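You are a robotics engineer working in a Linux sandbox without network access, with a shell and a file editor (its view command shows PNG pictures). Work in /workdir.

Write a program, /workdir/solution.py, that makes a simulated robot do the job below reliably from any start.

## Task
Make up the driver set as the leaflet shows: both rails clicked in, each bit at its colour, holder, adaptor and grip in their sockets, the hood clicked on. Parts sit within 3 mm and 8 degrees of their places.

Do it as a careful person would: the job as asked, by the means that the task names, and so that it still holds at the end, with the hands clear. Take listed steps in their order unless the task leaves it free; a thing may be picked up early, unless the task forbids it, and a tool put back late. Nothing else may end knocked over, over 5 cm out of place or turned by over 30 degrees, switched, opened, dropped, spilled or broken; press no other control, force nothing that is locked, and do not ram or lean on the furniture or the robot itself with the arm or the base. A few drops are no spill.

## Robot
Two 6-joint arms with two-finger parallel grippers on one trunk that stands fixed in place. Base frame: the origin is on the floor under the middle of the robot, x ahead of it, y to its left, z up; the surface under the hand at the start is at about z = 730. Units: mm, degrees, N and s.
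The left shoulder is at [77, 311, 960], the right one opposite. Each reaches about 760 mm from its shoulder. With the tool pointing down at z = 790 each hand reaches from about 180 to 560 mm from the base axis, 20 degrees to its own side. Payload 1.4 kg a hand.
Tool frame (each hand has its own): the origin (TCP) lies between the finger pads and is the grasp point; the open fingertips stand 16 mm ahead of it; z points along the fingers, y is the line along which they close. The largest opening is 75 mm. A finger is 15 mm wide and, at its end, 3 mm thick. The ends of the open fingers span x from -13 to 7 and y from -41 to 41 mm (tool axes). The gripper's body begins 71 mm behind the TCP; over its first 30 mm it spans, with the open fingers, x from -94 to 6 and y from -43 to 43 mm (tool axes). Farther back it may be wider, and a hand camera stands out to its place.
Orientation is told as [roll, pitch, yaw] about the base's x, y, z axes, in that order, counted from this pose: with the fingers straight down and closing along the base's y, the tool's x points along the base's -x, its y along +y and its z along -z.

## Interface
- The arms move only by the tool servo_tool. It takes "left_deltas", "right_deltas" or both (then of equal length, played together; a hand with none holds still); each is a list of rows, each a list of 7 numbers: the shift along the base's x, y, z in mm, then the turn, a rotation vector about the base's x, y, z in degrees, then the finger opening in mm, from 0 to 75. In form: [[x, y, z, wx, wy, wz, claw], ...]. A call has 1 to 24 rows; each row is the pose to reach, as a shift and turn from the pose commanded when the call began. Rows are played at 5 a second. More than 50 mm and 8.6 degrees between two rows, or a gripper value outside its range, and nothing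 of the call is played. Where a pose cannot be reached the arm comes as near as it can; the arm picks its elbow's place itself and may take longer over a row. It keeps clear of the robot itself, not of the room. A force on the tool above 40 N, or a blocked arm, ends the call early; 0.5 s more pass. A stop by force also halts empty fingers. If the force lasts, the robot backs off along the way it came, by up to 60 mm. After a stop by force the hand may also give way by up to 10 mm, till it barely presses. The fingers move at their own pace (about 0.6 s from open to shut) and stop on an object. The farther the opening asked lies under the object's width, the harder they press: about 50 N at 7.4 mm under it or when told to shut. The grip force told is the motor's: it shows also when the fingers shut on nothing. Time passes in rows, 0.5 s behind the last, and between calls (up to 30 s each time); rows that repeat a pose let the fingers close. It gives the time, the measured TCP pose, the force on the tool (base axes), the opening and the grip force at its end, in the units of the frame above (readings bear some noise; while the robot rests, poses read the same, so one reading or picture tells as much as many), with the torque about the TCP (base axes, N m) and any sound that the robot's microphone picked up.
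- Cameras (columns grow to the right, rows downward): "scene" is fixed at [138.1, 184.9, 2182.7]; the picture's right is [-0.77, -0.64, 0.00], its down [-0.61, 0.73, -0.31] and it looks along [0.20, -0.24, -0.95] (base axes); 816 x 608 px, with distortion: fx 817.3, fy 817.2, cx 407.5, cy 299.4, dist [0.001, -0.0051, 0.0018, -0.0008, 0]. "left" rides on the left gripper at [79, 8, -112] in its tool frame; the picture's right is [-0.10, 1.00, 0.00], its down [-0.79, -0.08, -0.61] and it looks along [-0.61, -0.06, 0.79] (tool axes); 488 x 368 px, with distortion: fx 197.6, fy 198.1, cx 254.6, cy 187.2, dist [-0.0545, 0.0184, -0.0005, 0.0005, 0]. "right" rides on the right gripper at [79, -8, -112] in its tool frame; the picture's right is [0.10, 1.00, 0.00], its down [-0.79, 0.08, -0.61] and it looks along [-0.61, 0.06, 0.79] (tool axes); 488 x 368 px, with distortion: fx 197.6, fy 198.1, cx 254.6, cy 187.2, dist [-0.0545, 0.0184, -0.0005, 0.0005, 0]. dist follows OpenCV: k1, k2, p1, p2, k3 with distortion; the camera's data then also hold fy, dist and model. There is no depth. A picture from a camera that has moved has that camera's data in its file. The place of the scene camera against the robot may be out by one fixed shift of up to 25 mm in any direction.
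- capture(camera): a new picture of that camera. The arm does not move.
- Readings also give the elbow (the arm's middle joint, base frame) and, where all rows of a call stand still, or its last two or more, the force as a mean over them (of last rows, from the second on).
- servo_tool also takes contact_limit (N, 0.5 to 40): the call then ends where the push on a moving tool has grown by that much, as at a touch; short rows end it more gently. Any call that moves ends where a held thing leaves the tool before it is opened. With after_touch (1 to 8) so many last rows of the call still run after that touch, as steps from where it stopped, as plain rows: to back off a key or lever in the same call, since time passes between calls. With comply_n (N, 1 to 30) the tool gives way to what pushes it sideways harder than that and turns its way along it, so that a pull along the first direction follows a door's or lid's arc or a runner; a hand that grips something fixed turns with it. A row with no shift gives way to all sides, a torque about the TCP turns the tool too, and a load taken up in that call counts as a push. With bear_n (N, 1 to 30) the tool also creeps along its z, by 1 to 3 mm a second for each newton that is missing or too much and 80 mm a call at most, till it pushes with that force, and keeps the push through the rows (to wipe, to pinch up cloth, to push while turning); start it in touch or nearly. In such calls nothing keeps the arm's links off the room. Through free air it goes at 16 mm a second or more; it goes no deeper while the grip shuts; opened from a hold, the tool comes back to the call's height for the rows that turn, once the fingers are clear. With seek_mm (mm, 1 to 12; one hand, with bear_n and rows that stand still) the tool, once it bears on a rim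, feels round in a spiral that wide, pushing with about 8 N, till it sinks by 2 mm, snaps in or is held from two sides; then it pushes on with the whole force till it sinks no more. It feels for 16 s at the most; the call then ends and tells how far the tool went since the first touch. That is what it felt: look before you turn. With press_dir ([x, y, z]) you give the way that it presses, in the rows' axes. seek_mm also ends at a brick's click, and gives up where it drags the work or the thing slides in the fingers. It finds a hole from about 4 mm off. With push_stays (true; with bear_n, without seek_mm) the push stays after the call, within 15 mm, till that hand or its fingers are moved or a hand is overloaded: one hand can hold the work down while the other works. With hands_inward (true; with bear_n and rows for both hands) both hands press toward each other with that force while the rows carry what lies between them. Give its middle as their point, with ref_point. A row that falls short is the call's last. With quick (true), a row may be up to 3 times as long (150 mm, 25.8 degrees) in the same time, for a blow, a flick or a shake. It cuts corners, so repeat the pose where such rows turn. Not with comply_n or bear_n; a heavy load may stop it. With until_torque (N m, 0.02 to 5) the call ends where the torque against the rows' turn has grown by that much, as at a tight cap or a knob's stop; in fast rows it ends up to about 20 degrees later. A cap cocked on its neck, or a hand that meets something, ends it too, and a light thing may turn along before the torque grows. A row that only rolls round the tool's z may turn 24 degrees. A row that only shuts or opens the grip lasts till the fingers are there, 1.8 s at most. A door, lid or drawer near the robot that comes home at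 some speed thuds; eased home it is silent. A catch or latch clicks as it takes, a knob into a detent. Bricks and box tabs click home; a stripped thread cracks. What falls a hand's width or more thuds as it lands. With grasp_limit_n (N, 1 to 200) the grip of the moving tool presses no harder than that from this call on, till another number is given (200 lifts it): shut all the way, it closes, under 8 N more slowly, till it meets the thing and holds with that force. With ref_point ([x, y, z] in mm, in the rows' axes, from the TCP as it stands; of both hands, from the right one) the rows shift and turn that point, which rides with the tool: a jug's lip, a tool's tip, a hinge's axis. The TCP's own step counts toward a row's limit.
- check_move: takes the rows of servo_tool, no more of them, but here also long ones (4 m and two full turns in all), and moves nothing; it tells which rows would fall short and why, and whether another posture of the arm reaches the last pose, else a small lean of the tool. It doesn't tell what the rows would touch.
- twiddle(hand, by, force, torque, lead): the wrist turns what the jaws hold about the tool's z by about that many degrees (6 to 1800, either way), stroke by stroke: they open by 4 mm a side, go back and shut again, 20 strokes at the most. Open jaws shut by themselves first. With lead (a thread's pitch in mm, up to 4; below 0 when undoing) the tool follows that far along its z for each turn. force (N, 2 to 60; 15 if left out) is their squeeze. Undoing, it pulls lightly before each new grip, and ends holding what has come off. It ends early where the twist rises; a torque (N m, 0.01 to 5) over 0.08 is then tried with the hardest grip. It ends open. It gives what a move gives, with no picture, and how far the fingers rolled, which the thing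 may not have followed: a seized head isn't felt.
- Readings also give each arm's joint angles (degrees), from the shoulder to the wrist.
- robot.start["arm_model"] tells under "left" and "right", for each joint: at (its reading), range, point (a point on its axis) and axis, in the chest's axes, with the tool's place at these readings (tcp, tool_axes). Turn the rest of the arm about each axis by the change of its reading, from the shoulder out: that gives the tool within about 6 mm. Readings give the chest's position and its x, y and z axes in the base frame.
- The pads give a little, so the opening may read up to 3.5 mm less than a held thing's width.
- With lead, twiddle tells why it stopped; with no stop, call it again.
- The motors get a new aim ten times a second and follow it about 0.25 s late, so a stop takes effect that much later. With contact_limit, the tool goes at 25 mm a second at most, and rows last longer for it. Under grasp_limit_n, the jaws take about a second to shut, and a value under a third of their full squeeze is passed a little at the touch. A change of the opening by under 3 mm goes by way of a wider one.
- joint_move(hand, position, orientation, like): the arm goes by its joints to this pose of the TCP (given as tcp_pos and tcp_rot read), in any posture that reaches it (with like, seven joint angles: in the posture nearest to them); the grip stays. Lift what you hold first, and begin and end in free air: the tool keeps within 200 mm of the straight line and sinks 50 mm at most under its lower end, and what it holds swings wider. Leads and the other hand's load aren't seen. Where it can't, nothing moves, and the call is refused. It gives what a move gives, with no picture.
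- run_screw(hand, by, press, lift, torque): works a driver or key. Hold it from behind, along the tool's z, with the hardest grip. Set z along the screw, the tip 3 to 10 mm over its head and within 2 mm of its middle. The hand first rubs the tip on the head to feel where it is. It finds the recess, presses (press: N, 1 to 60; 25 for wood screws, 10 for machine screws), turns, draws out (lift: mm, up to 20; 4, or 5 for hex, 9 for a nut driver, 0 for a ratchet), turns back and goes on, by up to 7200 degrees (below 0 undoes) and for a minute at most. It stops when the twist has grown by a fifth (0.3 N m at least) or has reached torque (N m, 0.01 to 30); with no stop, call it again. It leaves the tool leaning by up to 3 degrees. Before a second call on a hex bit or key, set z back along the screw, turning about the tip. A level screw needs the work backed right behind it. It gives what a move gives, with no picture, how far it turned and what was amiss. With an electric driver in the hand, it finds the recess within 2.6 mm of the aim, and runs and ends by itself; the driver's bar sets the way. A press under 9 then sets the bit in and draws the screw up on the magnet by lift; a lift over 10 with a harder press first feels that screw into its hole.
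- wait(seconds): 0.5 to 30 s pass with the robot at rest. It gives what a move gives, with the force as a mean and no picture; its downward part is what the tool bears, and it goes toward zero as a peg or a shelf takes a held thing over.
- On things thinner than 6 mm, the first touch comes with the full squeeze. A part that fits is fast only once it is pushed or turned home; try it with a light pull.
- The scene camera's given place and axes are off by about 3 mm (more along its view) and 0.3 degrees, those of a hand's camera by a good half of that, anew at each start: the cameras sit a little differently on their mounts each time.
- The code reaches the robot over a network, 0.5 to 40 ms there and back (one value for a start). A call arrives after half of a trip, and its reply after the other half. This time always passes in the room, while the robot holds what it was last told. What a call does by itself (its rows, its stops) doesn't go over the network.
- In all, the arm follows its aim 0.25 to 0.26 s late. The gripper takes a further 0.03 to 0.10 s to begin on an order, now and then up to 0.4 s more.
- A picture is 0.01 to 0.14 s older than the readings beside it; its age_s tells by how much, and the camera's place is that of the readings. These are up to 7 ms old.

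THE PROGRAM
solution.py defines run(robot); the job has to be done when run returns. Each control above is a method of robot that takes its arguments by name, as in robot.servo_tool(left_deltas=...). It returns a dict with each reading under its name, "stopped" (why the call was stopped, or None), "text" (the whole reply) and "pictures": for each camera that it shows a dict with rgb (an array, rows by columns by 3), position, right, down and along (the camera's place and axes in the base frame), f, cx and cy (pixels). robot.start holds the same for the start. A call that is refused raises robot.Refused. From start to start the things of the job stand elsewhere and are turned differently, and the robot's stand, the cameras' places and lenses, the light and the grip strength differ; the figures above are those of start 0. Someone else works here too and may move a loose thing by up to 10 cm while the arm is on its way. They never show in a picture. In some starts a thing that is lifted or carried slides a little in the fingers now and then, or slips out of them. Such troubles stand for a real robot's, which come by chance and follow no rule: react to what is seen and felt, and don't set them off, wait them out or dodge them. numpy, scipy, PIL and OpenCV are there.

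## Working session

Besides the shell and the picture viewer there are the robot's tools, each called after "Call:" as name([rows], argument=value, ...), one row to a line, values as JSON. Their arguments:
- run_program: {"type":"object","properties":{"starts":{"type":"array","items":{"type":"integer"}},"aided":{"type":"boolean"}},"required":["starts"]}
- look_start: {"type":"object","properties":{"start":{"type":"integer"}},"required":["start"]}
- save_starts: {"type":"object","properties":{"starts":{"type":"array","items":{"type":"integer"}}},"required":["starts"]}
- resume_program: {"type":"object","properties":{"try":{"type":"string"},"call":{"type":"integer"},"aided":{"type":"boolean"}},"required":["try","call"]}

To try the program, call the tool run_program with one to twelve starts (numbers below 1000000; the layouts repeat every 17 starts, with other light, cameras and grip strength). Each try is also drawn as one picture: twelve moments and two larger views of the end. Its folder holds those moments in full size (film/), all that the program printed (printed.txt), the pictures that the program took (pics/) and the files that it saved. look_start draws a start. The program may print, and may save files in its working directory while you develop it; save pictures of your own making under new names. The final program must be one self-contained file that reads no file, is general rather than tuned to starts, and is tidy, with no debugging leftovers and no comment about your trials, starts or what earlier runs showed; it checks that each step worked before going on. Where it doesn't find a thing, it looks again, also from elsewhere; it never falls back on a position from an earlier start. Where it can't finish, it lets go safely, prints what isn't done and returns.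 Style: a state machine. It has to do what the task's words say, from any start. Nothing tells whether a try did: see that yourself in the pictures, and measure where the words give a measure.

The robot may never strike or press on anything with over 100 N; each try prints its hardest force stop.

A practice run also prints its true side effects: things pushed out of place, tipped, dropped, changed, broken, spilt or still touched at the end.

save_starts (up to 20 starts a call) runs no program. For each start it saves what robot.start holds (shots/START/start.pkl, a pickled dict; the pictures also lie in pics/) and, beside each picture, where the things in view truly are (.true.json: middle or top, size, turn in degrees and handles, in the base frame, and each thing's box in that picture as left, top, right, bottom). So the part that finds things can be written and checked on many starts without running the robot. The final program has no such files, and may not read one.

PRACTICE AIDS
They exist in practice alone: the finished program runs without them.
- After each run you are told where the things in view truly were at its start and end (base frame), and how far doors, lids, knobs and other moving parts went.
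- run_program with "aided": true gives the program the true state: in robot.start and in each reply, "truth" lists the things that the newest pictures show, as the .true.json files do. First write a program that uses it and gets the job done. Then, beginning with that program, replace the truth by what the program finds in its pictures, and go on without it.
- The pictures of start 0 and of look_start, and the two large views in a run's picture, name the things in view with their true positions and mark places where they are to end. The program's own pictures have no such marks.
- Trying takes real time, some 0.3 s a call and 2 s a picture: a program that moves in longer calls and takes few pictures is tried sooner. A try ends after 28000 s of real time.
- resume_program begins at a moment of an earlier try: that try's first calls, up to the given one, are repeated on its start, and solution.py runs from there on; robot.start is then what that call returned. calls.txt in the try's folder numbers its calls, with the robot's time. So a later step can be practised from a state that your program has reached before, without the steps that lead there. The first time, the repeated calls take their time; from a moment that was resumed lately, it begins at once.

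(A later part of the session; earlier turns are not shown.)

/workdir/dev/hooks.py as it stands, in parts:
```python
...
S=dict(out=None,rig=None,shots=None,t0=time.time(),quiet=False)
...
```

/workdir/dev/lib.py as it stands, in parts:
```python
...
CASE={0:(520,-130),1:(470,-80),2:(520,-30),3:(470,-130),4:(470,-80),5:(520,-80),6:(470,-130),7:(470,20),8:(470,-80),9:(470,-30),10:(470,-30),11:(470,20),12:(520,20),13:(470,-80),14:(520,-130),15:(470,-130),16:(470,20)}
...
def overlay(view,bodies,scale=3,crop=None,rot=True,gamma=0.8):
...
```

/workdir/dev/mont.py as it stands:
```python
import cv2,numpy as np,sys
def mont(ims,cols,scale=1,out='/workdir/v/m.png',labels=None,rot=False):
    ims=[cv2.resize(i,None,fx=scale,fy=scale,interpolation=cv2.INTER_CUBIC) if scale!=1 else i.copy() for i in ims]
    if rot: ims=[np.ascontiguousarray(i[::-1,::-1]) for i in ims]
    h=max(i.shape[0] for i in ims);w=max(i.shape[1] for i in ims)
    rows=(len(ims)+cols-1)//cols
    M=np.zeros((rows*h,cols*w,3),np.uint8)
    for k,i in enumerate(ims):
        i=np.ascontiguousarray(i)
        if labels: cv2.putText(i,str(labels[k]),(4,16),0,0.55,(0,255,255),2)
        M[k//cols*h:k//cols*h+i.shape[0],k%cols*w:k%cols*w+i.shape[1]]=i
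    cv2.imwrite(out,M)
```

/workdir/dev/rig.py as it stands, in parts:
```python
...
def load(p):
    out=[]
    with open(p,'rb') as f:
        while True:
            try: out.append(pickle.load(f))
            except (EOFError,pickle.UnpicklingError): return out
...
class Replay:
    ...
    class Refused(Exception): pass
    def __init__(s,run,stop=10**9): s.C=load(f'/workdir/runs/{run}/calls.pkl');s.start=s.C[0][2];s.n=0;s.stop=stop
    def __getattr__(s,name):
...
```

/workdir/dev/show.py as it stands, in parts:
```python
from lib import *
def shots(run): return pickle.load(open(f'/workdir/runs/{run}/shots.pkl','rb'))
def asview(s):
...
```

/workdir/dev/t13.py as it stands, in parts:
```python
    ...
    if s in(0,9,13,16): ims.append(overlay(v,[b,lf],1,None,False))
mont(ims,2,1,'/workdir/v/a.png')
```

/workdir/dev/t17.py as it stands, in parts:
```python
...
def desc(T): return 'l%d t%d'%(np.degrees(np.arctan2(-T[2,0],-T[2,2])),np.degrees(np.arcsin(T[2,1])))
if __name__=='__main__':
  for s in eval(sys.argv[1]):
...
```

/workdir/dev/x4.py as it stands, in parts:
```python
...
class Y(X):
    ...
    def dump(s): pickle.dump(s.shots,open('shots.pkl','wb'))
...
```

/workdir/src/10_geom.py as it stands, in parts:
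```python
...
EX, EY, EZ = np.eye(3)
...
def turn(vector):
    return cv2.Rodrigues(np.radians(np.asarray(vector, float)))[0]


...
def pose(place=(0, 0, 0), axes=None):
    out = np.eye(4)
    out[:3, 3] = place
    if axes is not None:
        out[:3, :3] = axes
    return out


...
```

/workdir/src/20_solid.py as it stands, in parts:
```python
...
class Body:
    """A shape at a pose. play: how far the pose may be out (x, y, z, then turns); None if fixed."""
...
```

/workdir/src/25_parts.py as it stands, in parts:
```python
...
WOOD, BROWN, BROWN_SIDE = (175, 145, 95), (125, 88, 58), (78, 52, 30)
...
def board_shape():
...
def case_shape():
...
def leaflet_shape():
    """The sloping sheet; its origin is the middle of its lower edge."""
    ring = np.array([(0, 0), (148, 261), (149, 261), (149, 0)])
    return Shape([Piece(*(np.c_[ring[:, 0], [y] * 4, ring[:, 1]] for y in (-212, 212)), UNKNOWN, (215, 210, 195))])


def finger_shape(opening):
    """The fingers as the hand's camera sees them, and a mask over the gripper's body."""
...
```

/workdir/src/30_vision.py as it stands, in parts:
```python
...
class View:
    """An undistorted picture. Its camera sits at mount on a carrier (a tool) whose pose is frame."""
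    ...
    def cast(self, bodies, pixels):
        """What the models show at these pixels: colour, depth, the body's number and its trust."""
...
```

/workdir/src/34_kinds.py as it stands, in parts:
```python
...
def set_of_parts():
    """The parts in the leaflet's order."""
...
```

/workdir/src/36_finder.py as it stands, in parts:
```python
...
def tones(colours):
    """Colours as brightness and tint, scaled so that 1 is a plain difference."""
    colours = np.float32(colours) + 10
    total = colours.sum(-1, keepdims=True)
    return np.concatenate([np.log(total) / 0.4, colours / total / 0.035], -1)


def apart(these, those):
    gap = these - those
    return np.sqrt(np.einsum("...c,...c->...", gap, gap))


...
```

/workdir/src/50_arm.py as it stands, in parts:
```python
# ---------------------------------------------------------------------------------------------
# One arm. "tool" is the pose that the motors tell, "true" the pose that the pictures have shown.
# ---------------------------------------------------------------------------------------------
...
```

Call:
run_program(starts=[4,8,15,0,12,7,14,16], aided=true)

```text
start 4: the program ran to its end; ended at 45 s after 28 calls; force stops 0; side effects: none; picture: runs/014_start4/film.png
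truly, at the start (base frame, mm): red collar bit middle [510.0, 180.0, 765.0], turned -90.0 degrees; orange collar bit middle [450.0, 140.0, 765.0], turned -90.0 degrees; yellow collar bit middle [510.0, 100.0, 765.0], turned -90.0 degrees; green collar bit middle [450.0, 220.0, 765.0], turned -90.0 degrees; blue collar bit middle [450.0, 100.0, 765.0], turned -90.0 degrees; purple collar bit middle [510.0, 140.0, 765.0], turned -90.0 degrees; pink collar bit middle [450.0, 180.0, 765.0], turned -90.0 degrees; white collar bit middle [510.0, 220.0, 765.0], turned -90.0 degrees; silver bit holder middle [435.0, -315.0, 767.0], turned -90.0 degrees; gold socket adaptor middle [405.0, -264.0, 762.0], turned -170.0 degrees; stubby grip middle [365.0, -507.0, 740.0], turned 1.0 degrees; bit rail middle [570.0, -20.0, 747.0], turned -90.0 degrees; bit rail middle [639.0, -223.0, 747.0], turned 40.0 degrees; clear hood middle [503.0, -445.0, 770.0], turned 83.0 degrees; driver case middle [470.0, -80.0, 749.0], turned -90.0 degrees; driver set board middle [510.0, -80.0, 742.0], turned -90.0 degrees
truly, at the end (base frame, mm): red collar bit middle [510.0, 180.0, 765.0], turned -90.0 degrees; orange collar bit middle [450.0, 140.0, 765.0], turned -90.0 degrees; yellow collar bit middle [510.0, 100.0, 765.0], turned -90.0 degrees; green collar bit middle [450.0, 220.0, 765.0], turned -90.0 degrees; blue collar bit middle [450.0, 100.0, 765.0], turned -90.0 degrees; purple collar bit middle [510.0, 140.0, 765.0], turned -90.0 degrees; pink collar bit middle [450.0, 180.0, 765.0], turned -90.0 degrees; white collar bit middle [510.0, 220.0, 765.0], turned -90.0 degrees; silver bit holder middle [435.0, -315.0, 767.0], turned -90.0 degrees; gold socket adaptor middle [405.0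, -264.0, 762.0], turned -170.0 degrees; stubby grip middle [365.0, -507.0, 740.0], turned 1.0 degrees; bit rail middle [570.0, -20.0, 747.0], turned -90.0 degrees; bit rail middle [639.0, -223.0, 747.0], turned 40.0 degrees; clear hood middle [503.0, -445.0, 770.0], turned 83.0 degrees; driver case middle [470.0, -80.0, 749.0], turned -90.0 degrees; driver set board middle [510.0, -80.0, 742.0], turned -90.0 degrees
Not in place: rail, rail, red bit, orange bit, yellow bit, green bit, blue bit, purple bit, pink bit, white bit, holder, adaptor, grip, hood

start 8: the program ran to its end; ended at 43 s after 30 calls; force stops 0; side effects: none; picture: runs/014_start8/film.png
truly, at the start (base frame, mm): red collar bit middle [510.0, 180.0, 765.0], turned -90.0 degrees; orange collar bit middle [450.0, 140.0, 765.0], turned -90.0 degrees; yellow collar bit middle [510.0, 100.0, 765.0], turned -90.0 degrees; green collar bit middle [450.0, 220.0, 765.0], turned -90.0 degrees; blue collar bit middle [450.0, 100.0, 765.0], turned -90.0 degrees; purple collar bit middle [510.0, 140.0, 765.0], turned -90.0 degrees; pink collar bit middle [450.0, 180.0, 765.0], turned -90.0 degrees; white collar bit middle [510.0, 220.0, 765.0], turned -90.0 degrees; silver bit holder middle [435.0, -315.0, 767.0], turned -90.0 degrees; gold socket adaptor middle [457.0, -231.0, 762.0], turned -36.0 degrees; stubby grip middle [379.0, -408.0, 765.0], turned 50.0 degrees; bit rail middle [673.0, -21.0, 738.0], turned -92.0 degrees; bit rail middle [605.0, -118.0, 747.0], turned -56.0 degrees; clear hood middle [530.0, -335.0, 770.0], turned -90.0 degrees; driver case middle [470.0, -80.0, 749.0], turned -90.0 degrees; driver set board middle [510.0, -80.0, 742.0], turned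 -90.0 degrees
truly, at the end (base frame, mm): red collar bit middle [510.0, 180.0, 765.0], turned -90.0 degrees; orange collar bit middle [450.0, 140.0, 765.0], turned -90.0 degrees; yellow collar bit middle [510.0, 100.0, 765.0], turned -90.0 degrees; green collar bit middle [450.0, 220.0, 765.0], turned -90.0 degrees; blue collar bit middle [450.0, 100.0, 765.0], turned -90.0 degrees; purple collar bit middle [510.0, 140.0, 765.0], turned -90.0 degrees; pink collar bit middle [450.0, 180.0, 765.0], turned -90.0 degrees; white collar bit middle [510.0, 220.0, 765.0], turned -90.0 degrees; silver bit holder middle [435.0, -315.0, 767.0], turned -90.0 degrees; gold socket adaptor middle [457.0, -231.0, 762.0], turned -36.0 degrees; stubby grip middle [379.0, -408.0, 765.0], turned 50.0 degrees; bit rail middle [673.0, -21.0, 738.0], turned -92.0 degrees; bit rail middle [605.0, -118.0, 747.0], turned -56.0 degrees; clear hood middle [530.0, -335.0, 770.0], turned -90.0 degrees; driver case middle [470.0, -80.0, 749.0], turned -90.0 degrees; driver set board middle [510.0, -80.0, 742.0], turned -90.0 degrees
Not in place: rail, rail, red bit, orange bit, yellow bit, green bit, blue bit, purple bit, pink bit, white bit, holder, adaptor, grip, hood

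start 15: the program ran to its end; ended at 42 s after 28 calls; force stops 0; side effects: none; picture: runs/014_start15/film.png
truly, at the start (base frame, mm): red collar bit middle [510.0, 130.0, 765.0], turned -90.0 degrees; orange collar bit middle [450.0, 90.0, 765.0], turned -90.0 degrees; yellow collar bit middle [510.0, 50.0, 765.0], turned -90.0 degrees; green collar bit middle [450.0, 170.0, 765.0], turned -90.0 degrees; blue collar bit middle [450.0, 50.0, 765.0], turned -90.0 degrees; purple collar bit middle [510.0, 90.0, 765.0], turned -90.0 degrees; pink collar bit middle [450.0, 130.0, 765.0], turned -90.0 degrees; white collar bit middle [510.0, 170.0, 765.0], turned -90.0 degrees; silver bit holder middle [435.0, -365.0, 767.0], turned -90.0 degrees; gold socket adaptor middle [477.0, -288.0, 762.0], turned -147.0 degrees; stubby grip middle [390.0, -457.0, 765.0], turned 102.0 degrees; bit rail middle [643.0, -64.0, 747.0], turned -132.0 degrees; bit rail middle [663.0, -157.0, 743.0], turned 104.0 degrees; clear hood middle [596.0, -366.0, 770.0], turned 66.0 degrees; driver case middle [470.0, -130.0, 749.0], turned -90.0 degrees; driver set board middle [510.0, -130.0, 742.0], turned -90.0 degrees
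truly, at the end (base frame, mm): red collar bit middle [510.0, 130.0, 765.0], turned -90.0 degrees; orange collar bit middle [450.0, 90.0, 765.0], turned -90.0 degrees; yellow collar bit middle [510.0, 50.0, 765.0], turned -90.0 degrees; green collar bit middle [450.0, 170.0, 765.0], turned -90.0 degrees; blue collar bit middle [450.0, 50.0, 765.0], turned -90.0 degrees; purple collar bit middle [510.0, 90.0, 765.0], turned -90.0 degrees; pink collar bit middle [450.0, 130.0, 765.0], turned -90.0 degrees; white collar bit middle [510.0, 170.0, 765.0], turned -90.0 degrees; silver bit holder middle [435.0, -365.0, 767.0], turned -90.0 degrees; gold socket adaptor middle [477.0, -288.0, 762.0], turned -147.0 degrees; stubby grip middle [390.0, -457.0, 765.0], turned 102.0 degrees; bit rail middle [643.0, -64.0, 747.0], turned -132.0 degrees; bit rail middle [663.0, -157.0, 743.0], turned 104.0 degrees; clear hood middle [596.0, -366.0, 770.0], turned 66.0 degrees; driver case middle [470.0, -130.0, 749.0], turned -90.0 degrees; driver set board middle [510.0, -130.0, 742.0], turned -90.0 degrees
Not in place: rail, rail, red bit, orange bit, yellow bit, green bit, blue bit, purple bit, pink bit, white bit, holder, adaptor, grip, hood

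start 0: the program ran to its end; ended at 47 s after 28 calls; force stops 0; side effects: none; picture: runs/014_start0/film.png
truly, at the start (base frame, mm): red collar bit middle [560.0, 130.0, 765.0], turned -90.0 degrees; orange collar bit middle [500.0, 90.0, 765.0], turned -90.0 degrees; yellow collar bit middle [560.0, 50.0, 765.0], turned -90.0 degrees; green collar bit middle [500.0, 170.0, 765.0], turned -90.0 degrees; blue collar bit middle [500.0, 50.0, 765.0], turned -90.0 degrees; purple collar bit middle [560.0, 90.0, 765.0], turned -90.0 degrees; pink collar bit middle [500.0, 130.0, 765.0], turned -90.0 degrees; white collar bit middle [560.0, 170.0, 765.0], turned -90.0 degrees; silver bit holder middle [485.0, -365.0, 767.0], turned -90.0 degrees; gold socket adaptor middle [499.0, -265.0, 762.0], turned 141.0 degrees; stubby grip middle [502.0, -405.0, 765.0], turned -43.0 degrees; bit rail middle [679.0, -61.0, 747.0], turned 165.0 degrees; bit rail middle [694.0, -204.0, 747.0], turned 148.0 degrees; clear hood middle [657.0, -386.0, 770.0], turned -97.0 degrees; blue plug middle [508.0, 572.0, 736.0], turned -90.0 degrees; slip printer middle [675.0, 640.0, 794.0], turned -90.0 degrees
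truly, at the end (base frame, mm): red collar bit middle [560.0, 130.0, 765.0], turned -90.0 degrees; orange collar bit middle [500.0, 90.0, 765.0], turned -90.0 degrees; yellow collar bit middle [560.0, 50.0, 765.0], turned -90.0 degrees; green collar bit middle [500.0, 170.0, 765.0], turned -90.0 degrees; blue collar bit middle [500.0, 50.0, 765.0], turned -90.0 degrees; purple collar bit middle [560.0, 90.0, 765.0], turned -90.0 degrees; pink collar bit middle [500.0, 130.0, 765.0], turned -90.0 degrees; white collar bit middle [560.0, 170.0, 765.0], turned -90.0 degrees; silver bit holder middle [485.0, -365.0, 767.0], turned -90.0 degrees; gold socket adaptor middle [499.0, -265.0, 762.0], turned 141.0 degrees; stubby grip middle [502.0, -405.0, 765.0], turned -43.0 degrees; bit rail middle [679.0, -61.0, 747.0], turned 165.0 degrees; bit rail middle [694.0, -204.0, 747.0], turned 148.0 degrees; clear hood middle [657.0, -386.0, 770.0], turned -97.0 degrees; driver set board middle [560.0, -130.0, 742.0], turned -90.0 degrees; driver case middle [520.0, -130.0, 749.0], turned -90.0 degrees
Not in place: rail, rail, red bit, orange bit, yellow bit, green bit, blue bit, purple bit, pink bit, white bit, holder, adaptor, grip, hood

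start 12: the program ran to its end; ended at 44 s after 28 calls; force stops 0; side effects: none; picture: runs/014_start12/film.png
truly, at the start (base frame, mm): red collar bit middle [560.0, 280.0, 765.0], turned -90.0 degrees; orange collar bit middle [500.0, 240.0, 765.0], turned -90.0 degrees; yellow collar bit middle [560.0, 200.0, 765.0], turned -90.0 degrees; green collar bit middle [500.0, 320.0, 765.0], turned -90.0 degrees; blue collar bit middle [500.0, 200.0, 765.0], turned -90.0 degrees; purple collar bit middle [560.0, 240.0, 765.0], turned -90.0 degrees; pink collar bit middle [500.0, 280.0, 765.0], turned -90.0 degrees; white collar bit middle [560.0, 320.0, 765.0], turned -90.0 degrees; silver bit holder middle [485.0, -215.0, 767.0], turned -90.0 degrees; gold socket adaptor middle [463.0, -152.0, 762.0], turned 39.0 degrees; stubby grip middle [535.0, -356.0, 765.0], turned -14.0 degrees; bit rail middle [689.0, 104.0, 747.0], turned -113.0 degrees; bit rail middle [686.0, -68.0, 747.0], turned 32.0 degrees; clear hood middle [637.0, -237.0, 770.0], turned 179.0 degrees; driver case middle [520.0, 20.0, 749.0], turned -90.0 degrees; driver set board middle [560.0, 20.0, 742.0], turned -90.0 degrees
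truly, at the end (base frame, mm): red collar bit middle [560.0, 280.0, 765.0], turned -90.0 degrees; orange collar bit middle [500.0, 240.0, 765.0], turned -90.0 degrees; yellow collar bit middle [560.0, 200.0, 765.0], turned -90.0 degrees; green collar bit middle [500.0, 320.0, 765.0], turned -90.0 degrees; blue collar bit middle [500.0, 200.0, 765.0], turned -90.0 degrees; purple collar bit middle [560.0, 240.0, 765.0], turned -90.0 degrees; pink collar bit middle [500.0, 280.0, 765.0], turned -90.0 degrees; white collar bit middle [560.0, 320.0, 765.0], turned -90.0 degrees; silver bit holder middle [485.0, -215.0, 767.0], turned -90.0 degrees; gold socket adaptor middle [463.0, -152.0, 762.0], turned 39.0 degrees; stubby grip middle [535.0, -356.0, 765.0], turned -14.0 degrees; bit rail middle [689.0, 104.0, 747.0], turned -113.0 degrees; bit rail middle [686.0, -68.0, 747.0], turned 32.0 degrees; clear hood middle [637.0, -237.0, 770.0], turned 179.0 degrees; driver set board middle [560.0, 20.0, 742.0], turned -90.0 degrees; driver case middle [520.0, 20.0, 749.0], turned -90.0 degrees
Not in place: rail, rail, red bit, orange bit, yellow bit, green bit, blue bit, purple bit, pink bit, white bit, holder, adaptor, grip, hood

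start 7: the program ran to its end; ended at 46 s after 28 calls; force stops 0; side effects: none; picture: runs/014_start7/film.png
truly, at the start (base frame, mm): red collar bit middle [510.0, 280.0, 765.0], turned -90.0 degrees; orange collar bit middle [450.0, 240.0, 765.0], turned -90.0 degrees; yellow collar bit middle [510.0, 200.0, 765.0], turned -90.0 degrees; green collar bit middle [450.0, 320.0, 765.0], turned -90.0 degrees; blue collar bit middle [450.0, 200.0, 765.0], turned -90.0 degrees; purple collar bit middle [510.0, 240.0, 765.0], turned -90.0 degrees; pink collar bit middle [450.0, 280.0, 765.0], turned -90.0 degrees; white collar bit middle [510.0, 320.0, 765.0], turned -90.0 degrees; silver bit holder middle [435.0, -215.0, 767.0], turned -90.0 degrees; gold socket adaptor middle [413.0, -173.0, 762.0], turned -117.0 degrees; stubby grip middle [437.0, -410.0, 740.0], turned -2.0 degrees; bit rail middle [644.0, 75.0, 747.0], turned 66.0 degrees; bit rail middle [620.0, -106.0, 747.0], turned 58.0 degrees; clear hood middle [587.0, -283.0, 770.0], turned -46.0 degrees; blue plug middle [458.0, 722.0, 736.0], turned -90.0 degrees
truly, at the end (base frame, mm): red collar bit middle [510.0, 280.0, 765.0], turned -90.0 degrees; orange collar bit middle [450.0, 240.0, 765.0], turned -90.0 degrees; yellow collar bit middle [510.0, 200.0, 765.0], turned -90.0 degrees; green collar bit middle [450.0, 320.0, 765.0], turned -90.0 degrees; blue collar bit middle [450.0, 200.0, 765.0], turned -90.0 degrees; purple collar bit middle [510.0, 240.0, 765.0], turned -90.0 degrees; pink collar bit middle [450.0, 280.0, 765.0], turned -90.0 degrees; white collar bit middle [510.0, 320.0, 765.0], turned -90.0 degrees; silver bit holder middle [435.0, -215.0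, 767.0], turned -90.0 degrees; gold socket adaptor middle [413.0, -173.0, 762.0], turned -117.0 degrees; stubby grip middle [437.0, -410.0, 740.0], turned -2.0 degrees; bit rail middle [644.0, 75.0, 747.0], turned 66.0 degrees; bit rail middle [620.0, -106.0, 747.0], turned 58.0 degrees; clear hood middle [587.0, -283.0, 770.0], turned -46.0 degrees; driver set board middle [510.0, 20.0, 742.0], turned -90.0 degrees; driver case middle [470.0, 20.0, 749.0], turned -90.0 degrees
Not in place: rail, rail, red bit, orange bit, yellow bit, green bit, blue bit, purple bit, pink bit, white bit, holder, adaptor, grip, hood

start 14: the program ran to its end; ended at 44 s after 28 calls; force stops 0; side effects: none; picture: runs/014_start14/film.png
truly, at the start (base frame, mm): red collar bit middle [560.0, 130.0, 765.0], turned -90.0 degrees; orange collar bit middle [500.0, 90.0, 765.0], turned -90.0 degrees; yellow collar bit middle [560.0, 50.0, 765.0], turned -90.0 degrees; green collar bit middle [500.0, 170.0, 765.0], turned -90.0 degrees; blue collar bit middle [500.0, 50.0, 765.0], turned -90.0 degrees; purple collar bit middle [560.0, 90.0, 765.0], turned -90.0 degrees; pink collar bit middle [500.0, 130.0, 765.0], turned -90.0 degrees; white collar bit middle [560.0, 170.0, 765.0], turned -90.0 degrees; silver bit holder middle [485.0, -365.0, 767.0], turned -90.0 degrees; gold socket adaptor middle [469.0, -262.0, 762.0], turned -38.0 degrees; stubby grip middle [478.0, -485.0, 765.0], turned -172.0 degrees; bit rail middle [728.0, -113.0, 738.0], turned -99.0 degrees; bit rail middle [591.0, -157.0, 747.0], turned -91.0 degrees; clear hood middle [609.0, -332.0, 770.0], turned -14.0 degrees; driver case middle [520.0, -130.0, 749.0], turned -90.0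 degrees; blue plug middle [508.0, 572.0, 736.0], turned -90.0 degrees
truly, at the end (base frame, mm): red collar bit middle [560.0, 130.0, 765.0], turned -90.0 degrees; orange collar bit middle [500.0, 90.0, 765.0], turned -90.0 degrees; yellow collar bit middle [560.0, 50.0, 765.0], turned -90.0 degrees; green collar bit middle [500.0, 170.0, 765.0], turned -90.0 degrees; blue collar bit middle [500.0, 50.0, 765.0], turned -90.0 degrees; purple collar bit middle [560.0, 90.0, 765.0], turned -90.0 degrees; pink collar bit middle [500.0, 130.0, 765.0], turned -90.0 degrees; white collar bit middle [560.0, 170.0, 765.0], turned -90.0 degrees; silver bit holder middle [485.0, -365.0, 767.0], turned -90.0 degrees; gold socket adaptor middle [469.0, -262.0, 762.0], turned -38.0 degrees; stubby grip middle [478.0, -485.0, 765.0], turned -172.0 degrees; bit rail middle [728.0, -113.0, 738.0], turned -99.0 degrees; bit rail middle [591.0, -157.0, 747.0], turned -91.0 degrees; clear hood middle [609.0, -332.0, 770.0], turned -14.0 degrees; driver case middle [520.0, -130.0, 749.0], turned -90.0 degrees; driver set board middle [560.0, -130.0, 742.0], turned -90.0 degrees
Not in place: rail, rail, red bit, orange bit, yellow bit, green bit, blue bit, purple bit, pink bit, white bit, holder, adaptor, grip, hood

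start 16: the program ran to its end; ended at 47 s after 29 calls; force stops 0; side effects: none; picture: runs/014_start16/film.png
truly, at the start (base frame, mm): red collar bit middle [510.0, 280.0, 765.0], turned -90.0 degrees; orange collar bit middle [450.0, 240.0, 765.0], turned -90.0 degrees; yellow collar bit middle [510.0, 200.0, 765.0], turned -90.0 degrees; green collar bit middle [450.0, 320.0, 765.0], turned -90.0 degrees; blue collar bit middle [450.0, 200.0, 765.0], turned -90.0 degrees; purple collar bit middle [510.0, 240.0, 765.0], turned -90.0 degrees; pink collar bit middle [450.0, 280.0, 765.0], turned -90.0 degrees; white collar bit middle [510.0, 320.0, 765.0], turned -90.0 degrees; silver bit holder middle [435.0, -215.0, 767.0], turned -90.0 degrees; gold socket adaptor middle [405.0, -183.0, 762.0], turned 144.0 degrees; stubby grip middle [480.0, -302.0, 765.0], turned -69.0 degrees; bit rail middle [630.0, 47.0, 747.0], turned -61.0 degrees; bit rail middle [585.0, -111.0, 747.0], turned 129.0 degrees; clear hood middle [590.0, -268.0, 770.0], turned 84.0 degrees; blue plug middle [458.0, 722.0, 736.0], turned -90.0 degrees; slip printer middle [625.0, 790.0, 794.0], turned -90.0 degrees
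truly, at the end (base frame, mm): red collar bit middle [510.0, 280.0, 765.0], turned -90.0 degrees; orange collar bit middle [450.0, 240.0, 765.0], turned -90.0 degrees; yellow collar bit middle [510.0, 200.0, 765.0], turned -90.0 degrees; green collar bit middle [450.0, 320.0, 765.0], turned -90.0 degrees; blue collar bit middle [450.0, 200.0, 765.0], turned -90.0 degrees; purple collar bit middle [510.0, 240.0, 765.0], turned -90.0 degrees; pink collar bit middle [450.0, 280.0, 765.0], turned -90.0 degrees; white collar bit middle [510.0, 320.0, 765.0], turned -90.0 degrees; silver bit holder middle [435.0, -215.0, 767.0], turned -90.0 degrees; gold socket adaptor middle [405.0, -183.0, 762.0], turned 144.0 degrees; stubby grip middle [480.0, -302.0, 765.0], turned -69.0 degrees; bit rail middle [630.0, 47.0, 747.0], turned -61.0 degrees; bit rail middle [585.0, -111.0, 747.0], turned 129.0 degrees; clear hood middle [590.0, -268.0, 770.0], turned 84.0 degrees; driver set board middle [510.0, 20.0, 742.0], turned -90.0 degrees; driver case middle [470.0, 20.0, 749.0], turned -90.0 degrees
Not in place: rail, rail, red bit, orange bit, yellow bit, green bit, blue bit, purple bit, pink bit, white bit, holder, adaptor, grip, hood
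```

```bash
cd /workdir; cat runs/014_start4/out.txt; for s in 8 15 0 12 7 14 16; do echo $s $(grep look runs/014_start$s/out.txt | awk '{printf "%s%s/%s/%s ", $3, ($4=="LOST"?"LOST":""), $(NF-4), $NF}'); grep -E "board|calib|END" runs/014_start$s/out.txt | tr '\n' ' '; echo; done
```

```text
0 SURVEY None None
0 board [471.1 -57.4 733.6] 0.56
0 leaflet [234.3 -10.0 -10.0 -0.20 0.85 -0.38] 0.91
5 calib left [1.43 0.27 -3.0 0.03 -0.04 -0.12] 0.97
6   look l  m 0.86 n 995 a 0 
8   look l  m 0.84 n 712 a 0 
14 calib right [0.55 -1.00 0.55 0.07 0.04 0.02] 0.81
15   look r  m 0.85 n 1003 a 0 
17   look r  m 0.69 n 257 a 0 
19   look r  m 0.83 n 449 a 0 
21   look r  m 0.87 n 396 a 0 
23   look r  m 0.81 n 520 a 0 
25   look r  m 0.64 n 686 a 0 
28   look l  m 0.79 n 618 a 0 
28 END cpu 5 real 46
8 l/0.83/0 l/0.85/0 r/0.84/0 r/0.78/0 r/0.82/0 r/0.88/0 r/0.82/0 r/0.71/0 l/0.79/0
0 board [470.6 -87.1 734.0] 0.42 5 calib left [-0.32 -0.84 -0.56 -0.19 -0.02 0.00] 0.97 14 calib right [-2.7 -0.12 0.76 0.01 0.07 0.10] 0.88 30 END cpu 6 real 46 
15 l/0.81/0 r/0.74/0 r/0.85/0 r/0.76/0 r/0.85/0 r/0.87/0 r/0.83/0 r/0.76/0 l/0.83/0
0 board [470.3 -145.8 739.2] 0.57 5 calib left [1.24 -0.74 0.68 0.21 -0.06 -0.01] 0.82 12 calib right [0.06 0.94 -2.1 0.19 -0.14 -0.17] 0.90 28 END cpu 5 real 49 
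0 l/0.82/0 r/0.80/0 r/0.82/0 r/0.75/0 r/0.80/0 r/0.84/0 r/0.84/0 r/0.84/0 l/0.80/0
0 board [513.4 -143.9 740.7] 0.80 5 calib left [-0.99 -1.16 1.6 0.19 -0.06 0.01] 0.96 12 calib right [-0.30 -1.6 0.22 -0.10 0.05 0.02] 0.97 28 END cpu 5 real 52 
12 l/0.87/0 l/0.80/0 r/0.81/0 r/0.85/0 r/0.85/0 r/0.73/0 r/0.80/0 r/0.78/0 l/0.78/0
0 board [506.3 17.7 738.1] 0.72 5 calib left [-1.18 -0.94 1.17 0.14 -0.06 0.03] 0.95 14 calib right [-2.0 -1.6 1.14 0.18 -0.03 0.09] 0.58 28 END cpu 5 real 51 
7 l/0.87/0 l/0.83/0 r/0.84/0 r/0.82/0 r/0.85/0 r/0.71/0 r/0.83/0 r/0.74/0 l/0.74/0
0 board [455.3 23.7 735.0] 0.78 5 calib left [1.49 -1.9 1.13 0.06 -0.01 0.22] 0.99 14 calib right [-1.9 -0.65 1.03 0.02 0.02 -0.03] 0.61 28 END cpu 5 real 47 
14 l/0.87/0 r/0.80/0 r/0.84/0 r/0.79/0 r/0.76/0 r/0.83/0 r/0.82/0 r/0.80/0 l/0.82/0
0 board [531.5 -139.0 735.4] 0.56 5 calib left [-2.3 -1.9 1.5 -0.02 0.17 0.09] 0.96 12 calib right [-1.7 0.20 3.8 0.20 0.04 0.01] 0.95 28 END cpu 5 real 46 
16 l/0.85/0 l/0.83/0 r/0.81/0 r/0.79/0 r/0.86/0 r/0.76/0 r/0.82/0 r/0.78/0 l/0.77/0
0 board [476.3 14.2 742.1] 0.81 5 calib left [1.16 -0.16 -0.80 0.07 0.10 0.01] 0.99 14 calib right [-1.6 0.57 -2.1 0.03 0.01 -0.10] 0.57 29 END cpu 5 real 54 
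```

```bash
cd /workdir/dev; cat > ds.py <<'E'
from lib import *
from rig import load
import hooks;hooks.S['quiet']=True
TN={'rail':'bit rail','holder':'silver bit holder','adaptor':'gold socket adaptor','grip':'stubby grip','hood':'clear hood'}
def tname(n): return TN.get(n,n.replace(' bit',' collar bit'))
PARTS={p.name:p for p in set_of_parts()};BOARD,CASES,LEAF=board_shape(),case_shape(),leaflet_shape()
def tframe(p,t,flip=1):
    tilt=t.get('tilt',0);ax=turn(EZ*t['yaw'])@(turn(EX*tilt*flip) if isinstance(p,Block) else turn(EY*tilt*flip))
    return pose(np.array(t['centre'])-ax@p.middle,ax)
def looks(run,only=None):
    C=load(f'/workdir/runs/{run}/calls.pkl');s0=int(run.split('start')[1])%17;known={}
    for c in C:
        for t in c[2].get('truth',[]) or []:
            if 'centre' in t: known[(t['name'],*np.round(t['centre']))]=t
    for s in load(f'/workdir/runs/{run}/shots.pkl'):
        if only and s['n'] not in only: continue
        v=View(C[s['n']][2]['pictures'][s['side']],s['frame'],s['mount']);M=s['fixed'][0]@pose(-np.array(CASE[s0]+(740,)))
        B=[Body(BOARD,s['fixed'][0]),Body(CASES,s['fixed'][1]),Body(LEAF,s['fixed'][2],used=False),Body(finger_shape(s['opening']),np.eye(4),on_hand=True,used=False)]
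        K=[Body(PARTS[n].shape,f,None,h,u) for n,f,h,u,_,_ in s['parts']]
        T=[(n,M@tframe(p,t),t) for n,p in PARTS.items() for t in known.values() if t['name']==tname(n)]
        yield s,v,B,K,T
RUNS14=[f'014_start{k}' for k in(4,8,15,0,12,7,14,16)]
if __name__=='__main__':
    run,ks,sc=sys.argv[1],eval(sys.argv[2]),float(sys.argv[3]);crop=eval(sys.argv[5]) if len(sys.argv)>5 else None;raw=len(sys.argv)>6
    ims=[];L=[]
    for s,v,B,K,T in looks(run,ks):
        if raw: B=[Body(BOARD,pose((0,0,-1e4)))];K=[]
        ims.append(overlay(v,B+K,sc,crop));L.append(s['n'])
    mont(ims,int(sys.argv[4]),1,'/workdir/v/a.png',L)
E
cat > t18.py <<'E'
from ds import *
from collections import defaultdict
D=defaultdict(list);G=[]
for run in RUNS14:
    for s,v,B,K,T in looks(run):
        P=[Body(PARTS[n].shape,f) for n,f,t in T if t.get('tilt',0)==0 or n=='grip'];names=[n for n,f,t in T if t.get('tilt',0)==0 or n=='grip']
        r,c=v.valid.shape;g=np.stack(np.meshgrid(np.arange(c*1.),np.arange(r*1.)),-1)
        col,dep,own,_=v.cast(B+P,g);wood=v.valid&(col==WOOD).all(-1);gain=np.median(v.image[wood],0)/WOOD;G.append(gain)
        key=(own+1)*2**24+col[...,0].astype(int)*65536+col[...,1].astype(int)*256+col[...,2].astype(int)
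        for k in np.unique(key[(own>=0)&v.valid&(dep<380)]):
            m=cv2.erode(np.uint8((key==k)&v.valid&(dep<380)),np.ones((3,3)))>0;o=k//2**24-1
            if m.sum()>=6 and o not in(2,3): D[(names[o-4] if o>3 else ['board','case'][o],tuple(int(x) for x in col[m][0]))].append(np.median(v.image[m],0)/gain)
print(np.min(G,0),np.max(G,0))
for k in sorted(D):
    a=np.array(D[k]);t=tones(a)
    if len(a)>5: print(k,len(a),np.median(a,0).round(),'sd',t.std(0).round(2),'off',apart(tones(np.median(a,0)),tones(k[1])).round(1))
pickle.dump(dict(D),open('/workdir/v/col.pkl','wb'))
E
python3 t18.py; python3 ds.py 014_start4 '[6,17,21,23]' 1.5 2 None raw
```

```text
[0.61 0.61 0.63] [1.15 1.21 1.36]
('adaptor', (95, 68, 14)) 29 [109.  69.  13.] sd [0.24 0.47 0.24 0.38] off 1.1
('adaptor', (110, 68, 12)) 28 [94. 59. 12.] sd [0.4  0.61 0.2  0.59] off 0.5
('adaptor', (110, 75, 18)) 26 [101.  63.   9.] sd [0.39 0.53 0.33 0.32] off 1.3
('adaptor', (120, 85, 22)) 15 [175. 147.  57.] sd [0.72 0.92 0.29 0.86] off 2.3
('adaptor', (135, 95, 30)) 21 [195. 174.  77.] sd [1.18 1.61 0.45 1.52] off 2.7
('blue bit', (35, 72, 160)) 31 [27. 44. 82.] sd [0.3  0.37 0.15 0.44] off 2.7
('blue bit', (58, 52, 46)) 21 [25. 17. 11.] sd [0.22 0.42 0.23 0.41] off 2.9
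('blue bit', (95, 90, 85)) 26 [67. 61. 56.] sd [0.19 0.46 0.28 0.41] off 0.9
('board', (18, 19, 21)) 17 [27. 13.  2.] sd [0.57 0.54 0.23 0.65] off 7.5
('board', (78, 52, 30)) 60 [65. 38. 16.] sd [0.46 0.44 0.12 0.36] off 1.6
('board', (120, 90, 50)) 25 [99. 77. 44.] sd [0.35 0.31 0.07 0.27] off 0.6
('board', (125, 88, 58)) 72 [117.  83.  52.] sd [0.45 0.54 0.13 0.51] off 0.3
('board', (175, 145, 95)) 72 [176. 146.  95.] sd [0.01 0.03 0.01 0.03] off 0.0
('board', (205, 200, 190)) 8 [206. 203. 184.] sd [0.37 0.36 0.04 0.36] off 0.3
('case', (12, 24, 26)) 49 [21. 23. 16.] sd [0.74 0.82 0.29 0.78] off 4.2
('case', (18, 19, 21)) 21 [10.  5.  0.] sd [0.99 2.63 0.98 2.06] off 5.5
('case', (19, 36, 41)) 67 [10. 18. 15.] sd [0.44 0.68 0.25 0.6 ] off 2.6
('case', (24, 44, 50)) 71 [26. 37. 33.] sd [0.68 0.33 0.3  0.5 ] off 2.5
('case', (35, 42, 20)) 38 [16. 16.  3.] sd [0.32 0.77 0.39 0.47] off 2.5
('case', (35, 50, 52)) 35 [15. 21. 18.] sd [0.43 0.92 0.26 0.79] off 2.3
('case', (35, 72, 160)) 49 [ 34.  67. 130.] sd [0.5  0.64 0.23 0.84] off 1.3
('case', (35, 115, 55)) 42 [ 49. 107.  43.] sd [0.56 0.54 0.9  0.94] off 2.3
('case', (85, 50, 145)) 48 [ 83.  49. 113.] sd [0.42 0.47 0.6  0.66] off 1.8
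('case', (95, 38, 20)) 42 [46. 15.  4.] sd [0.4  2.29 0.95 1.38] off 1.7
('case', (120, 50, 28)) 43 [59. 23. 10.] sd [0.32 0.62 0.23 0.43] off 1.6
('case', (160, 135, 45)) 24 [123.  83.  25.] sd [1.09 1.36 0.38 1.04] off 2.0
('case', (170, 28, 32)) 35 [171.  46.  47.] sd [0.48 2.27 0.85 1.42] off 2.8
('case', (170, 170, 170)) 20 [189. 210. 230.] sd [1.21 1.14 0.1  1.17] off 1.3
('case', (190, 90, 55)) 10 [185.  85.  45.] sd [0.28 0.77 0.21 0.59] off 0.7
('case', (205, 180, 40)) 39 [224. 188.  36.] sd [0.37 0.82 0.29 1.04] off 0.6
('case', (205, 210, 215)) 53 [229. 224. 202.] sd [0.27 0.32 0.06 0.36] off 1.1
('case', (210, 125, 165)) 52 [215. 126. 141.] sd [0.3  0.51 0.23 0.4 ] off 1.3
('case', (215, 105, 35)) 36 [219. 110.  52.] sd [0.4  1.4  0.16 1.34] off 1.3
('green bit', (35, 115, 55)) 20 [42. 84. 29.] sd [0.42 0.35 0.35 0.14] off 3.3
('green bit', (95, 90, 85)) 21 [59. 61. 46.] sd [0.29 0.4  0.43 0.3 ] off 1.6
('grip', (18, 16, 15)) 18 [21. 16. 10.] sd [0.68 0.68 0.14 0.66] off 2.2
('grip', (18, 19, 21)) 6 [ 9. 15. 19.] sd [0.69 0.89 0.84 1.6 ] off 2.2
('grip', (55, 60, 58)) 16 [79. 65. 44.] sd [0.61 1.31 0.32 1.01] off 3.5
('grip', (135, 52, 24)) 19 [107.  48.  22.] sd [0.43 3.1  1.05 2.06] off 1.3
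('holder', (18, 19, 21)) 15 [46. 58. 65.] sd [1.66 1.45 0.14 1.48] off 2.4
('holder', (125, 105, 78)) 23 [129. 105.  69.] sd [0.25 0.56 0.11 0.46] off 0.8
('holder', (225, 228, 232)) 8 [276. 261. 233.] sd [0.23 0.36 0.09 0.31] off 1.3
('hood', (45, 62, 68)) 26 [ 87. 106. 107.] sd [0.64 0.41 0.13 0.43] off 1.6
('hood', (150, 70, 50)) 25 [122.  86.  54.] sd [0.35 0.61 0.21 0.48] off 2.9
('orange bit', (95, 90, 85)) 24 [76. 56. 38.] sd [0.27 0.65 0.25 0.72] off 3.4
('orange bit', (215, 105, 35)) 25 [137.  56.  12.] sd [0.49 0.3  0.14 0.33] off 1.9
('pink bit', (95, 90, 85)) 23 [79. 55. 49.] sd [0.35 0.41 0.49 0.45] off 2.5
('pink bit', (210, 125, 165)) 23 [155.  79.  85.] sd [0.46 0.27 0.09 0.25] off 2.6
('purple bit', (58, 52, 46)) 13 [25. 15.  9.] sd [0.26 0.35 0.25 0.5 ] off 3.5
('purple bit', (85, 50, 145)) 29 [50. 25. 57.] sd [0.4  0.31 0.18 0.43] off 3.5
('purple bit', (95, 90, 85)) 29 [64. 50. 42.] sd [0.26 0.4  0.27 0.43] off 2.1
('rail', (25, 25, 27)) 32 [27. 28. 27.] sd [0.58 0.4  0.16 0.36] off 0.6
('rail', (66, 64, 66)) 79 [52. 47. 40.] sd [0.41 0.32 0.07 0.33] off 1.7
('rail', (95, 98, 108)) 70 [100. 102.  98.] sd [0.42 0.4  0.06 0.43] off 1.0
('red bit', (58, 52, 46)) 8 [27. 15.  9.] sd [0.11 0.92 0.28 0.67] off 4.0
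('red bit', (95, 90, 85)) 27 [78. 61. 44.] sd [0.58 1.4  0.51 1.01] off 2.7
('red bit', (170, 28, 32)) 29 [104.  16.   8.] sd [0.39 0.6  0.27 0.36] off 2.1
('white bit', (95, 90, 85)) 25 [66. 58. 45.] sd [0.45 0.44 0.14 0.37] off 1.9
('white bit', (205, 210, 215)) 25 [179. 169. 143.] sd [0.41 0.19 0.06 0.2 ] off 1.9
('yellow bit', (58, 52, 46)) 24 [28. 16.  4.] sd [0.24 0.77 0.21 0.76] off 5.4
('yellow bit', (95, 90, 85)) 35 [67. 55. 31.] sd [0.28 0.66 0.27 0.84] off 3.6
('yellow bit', (205, 180, 40)) 35 [157. 116.  12.] sd [0.28 0.4  0.18 0.44] off 2.3
```

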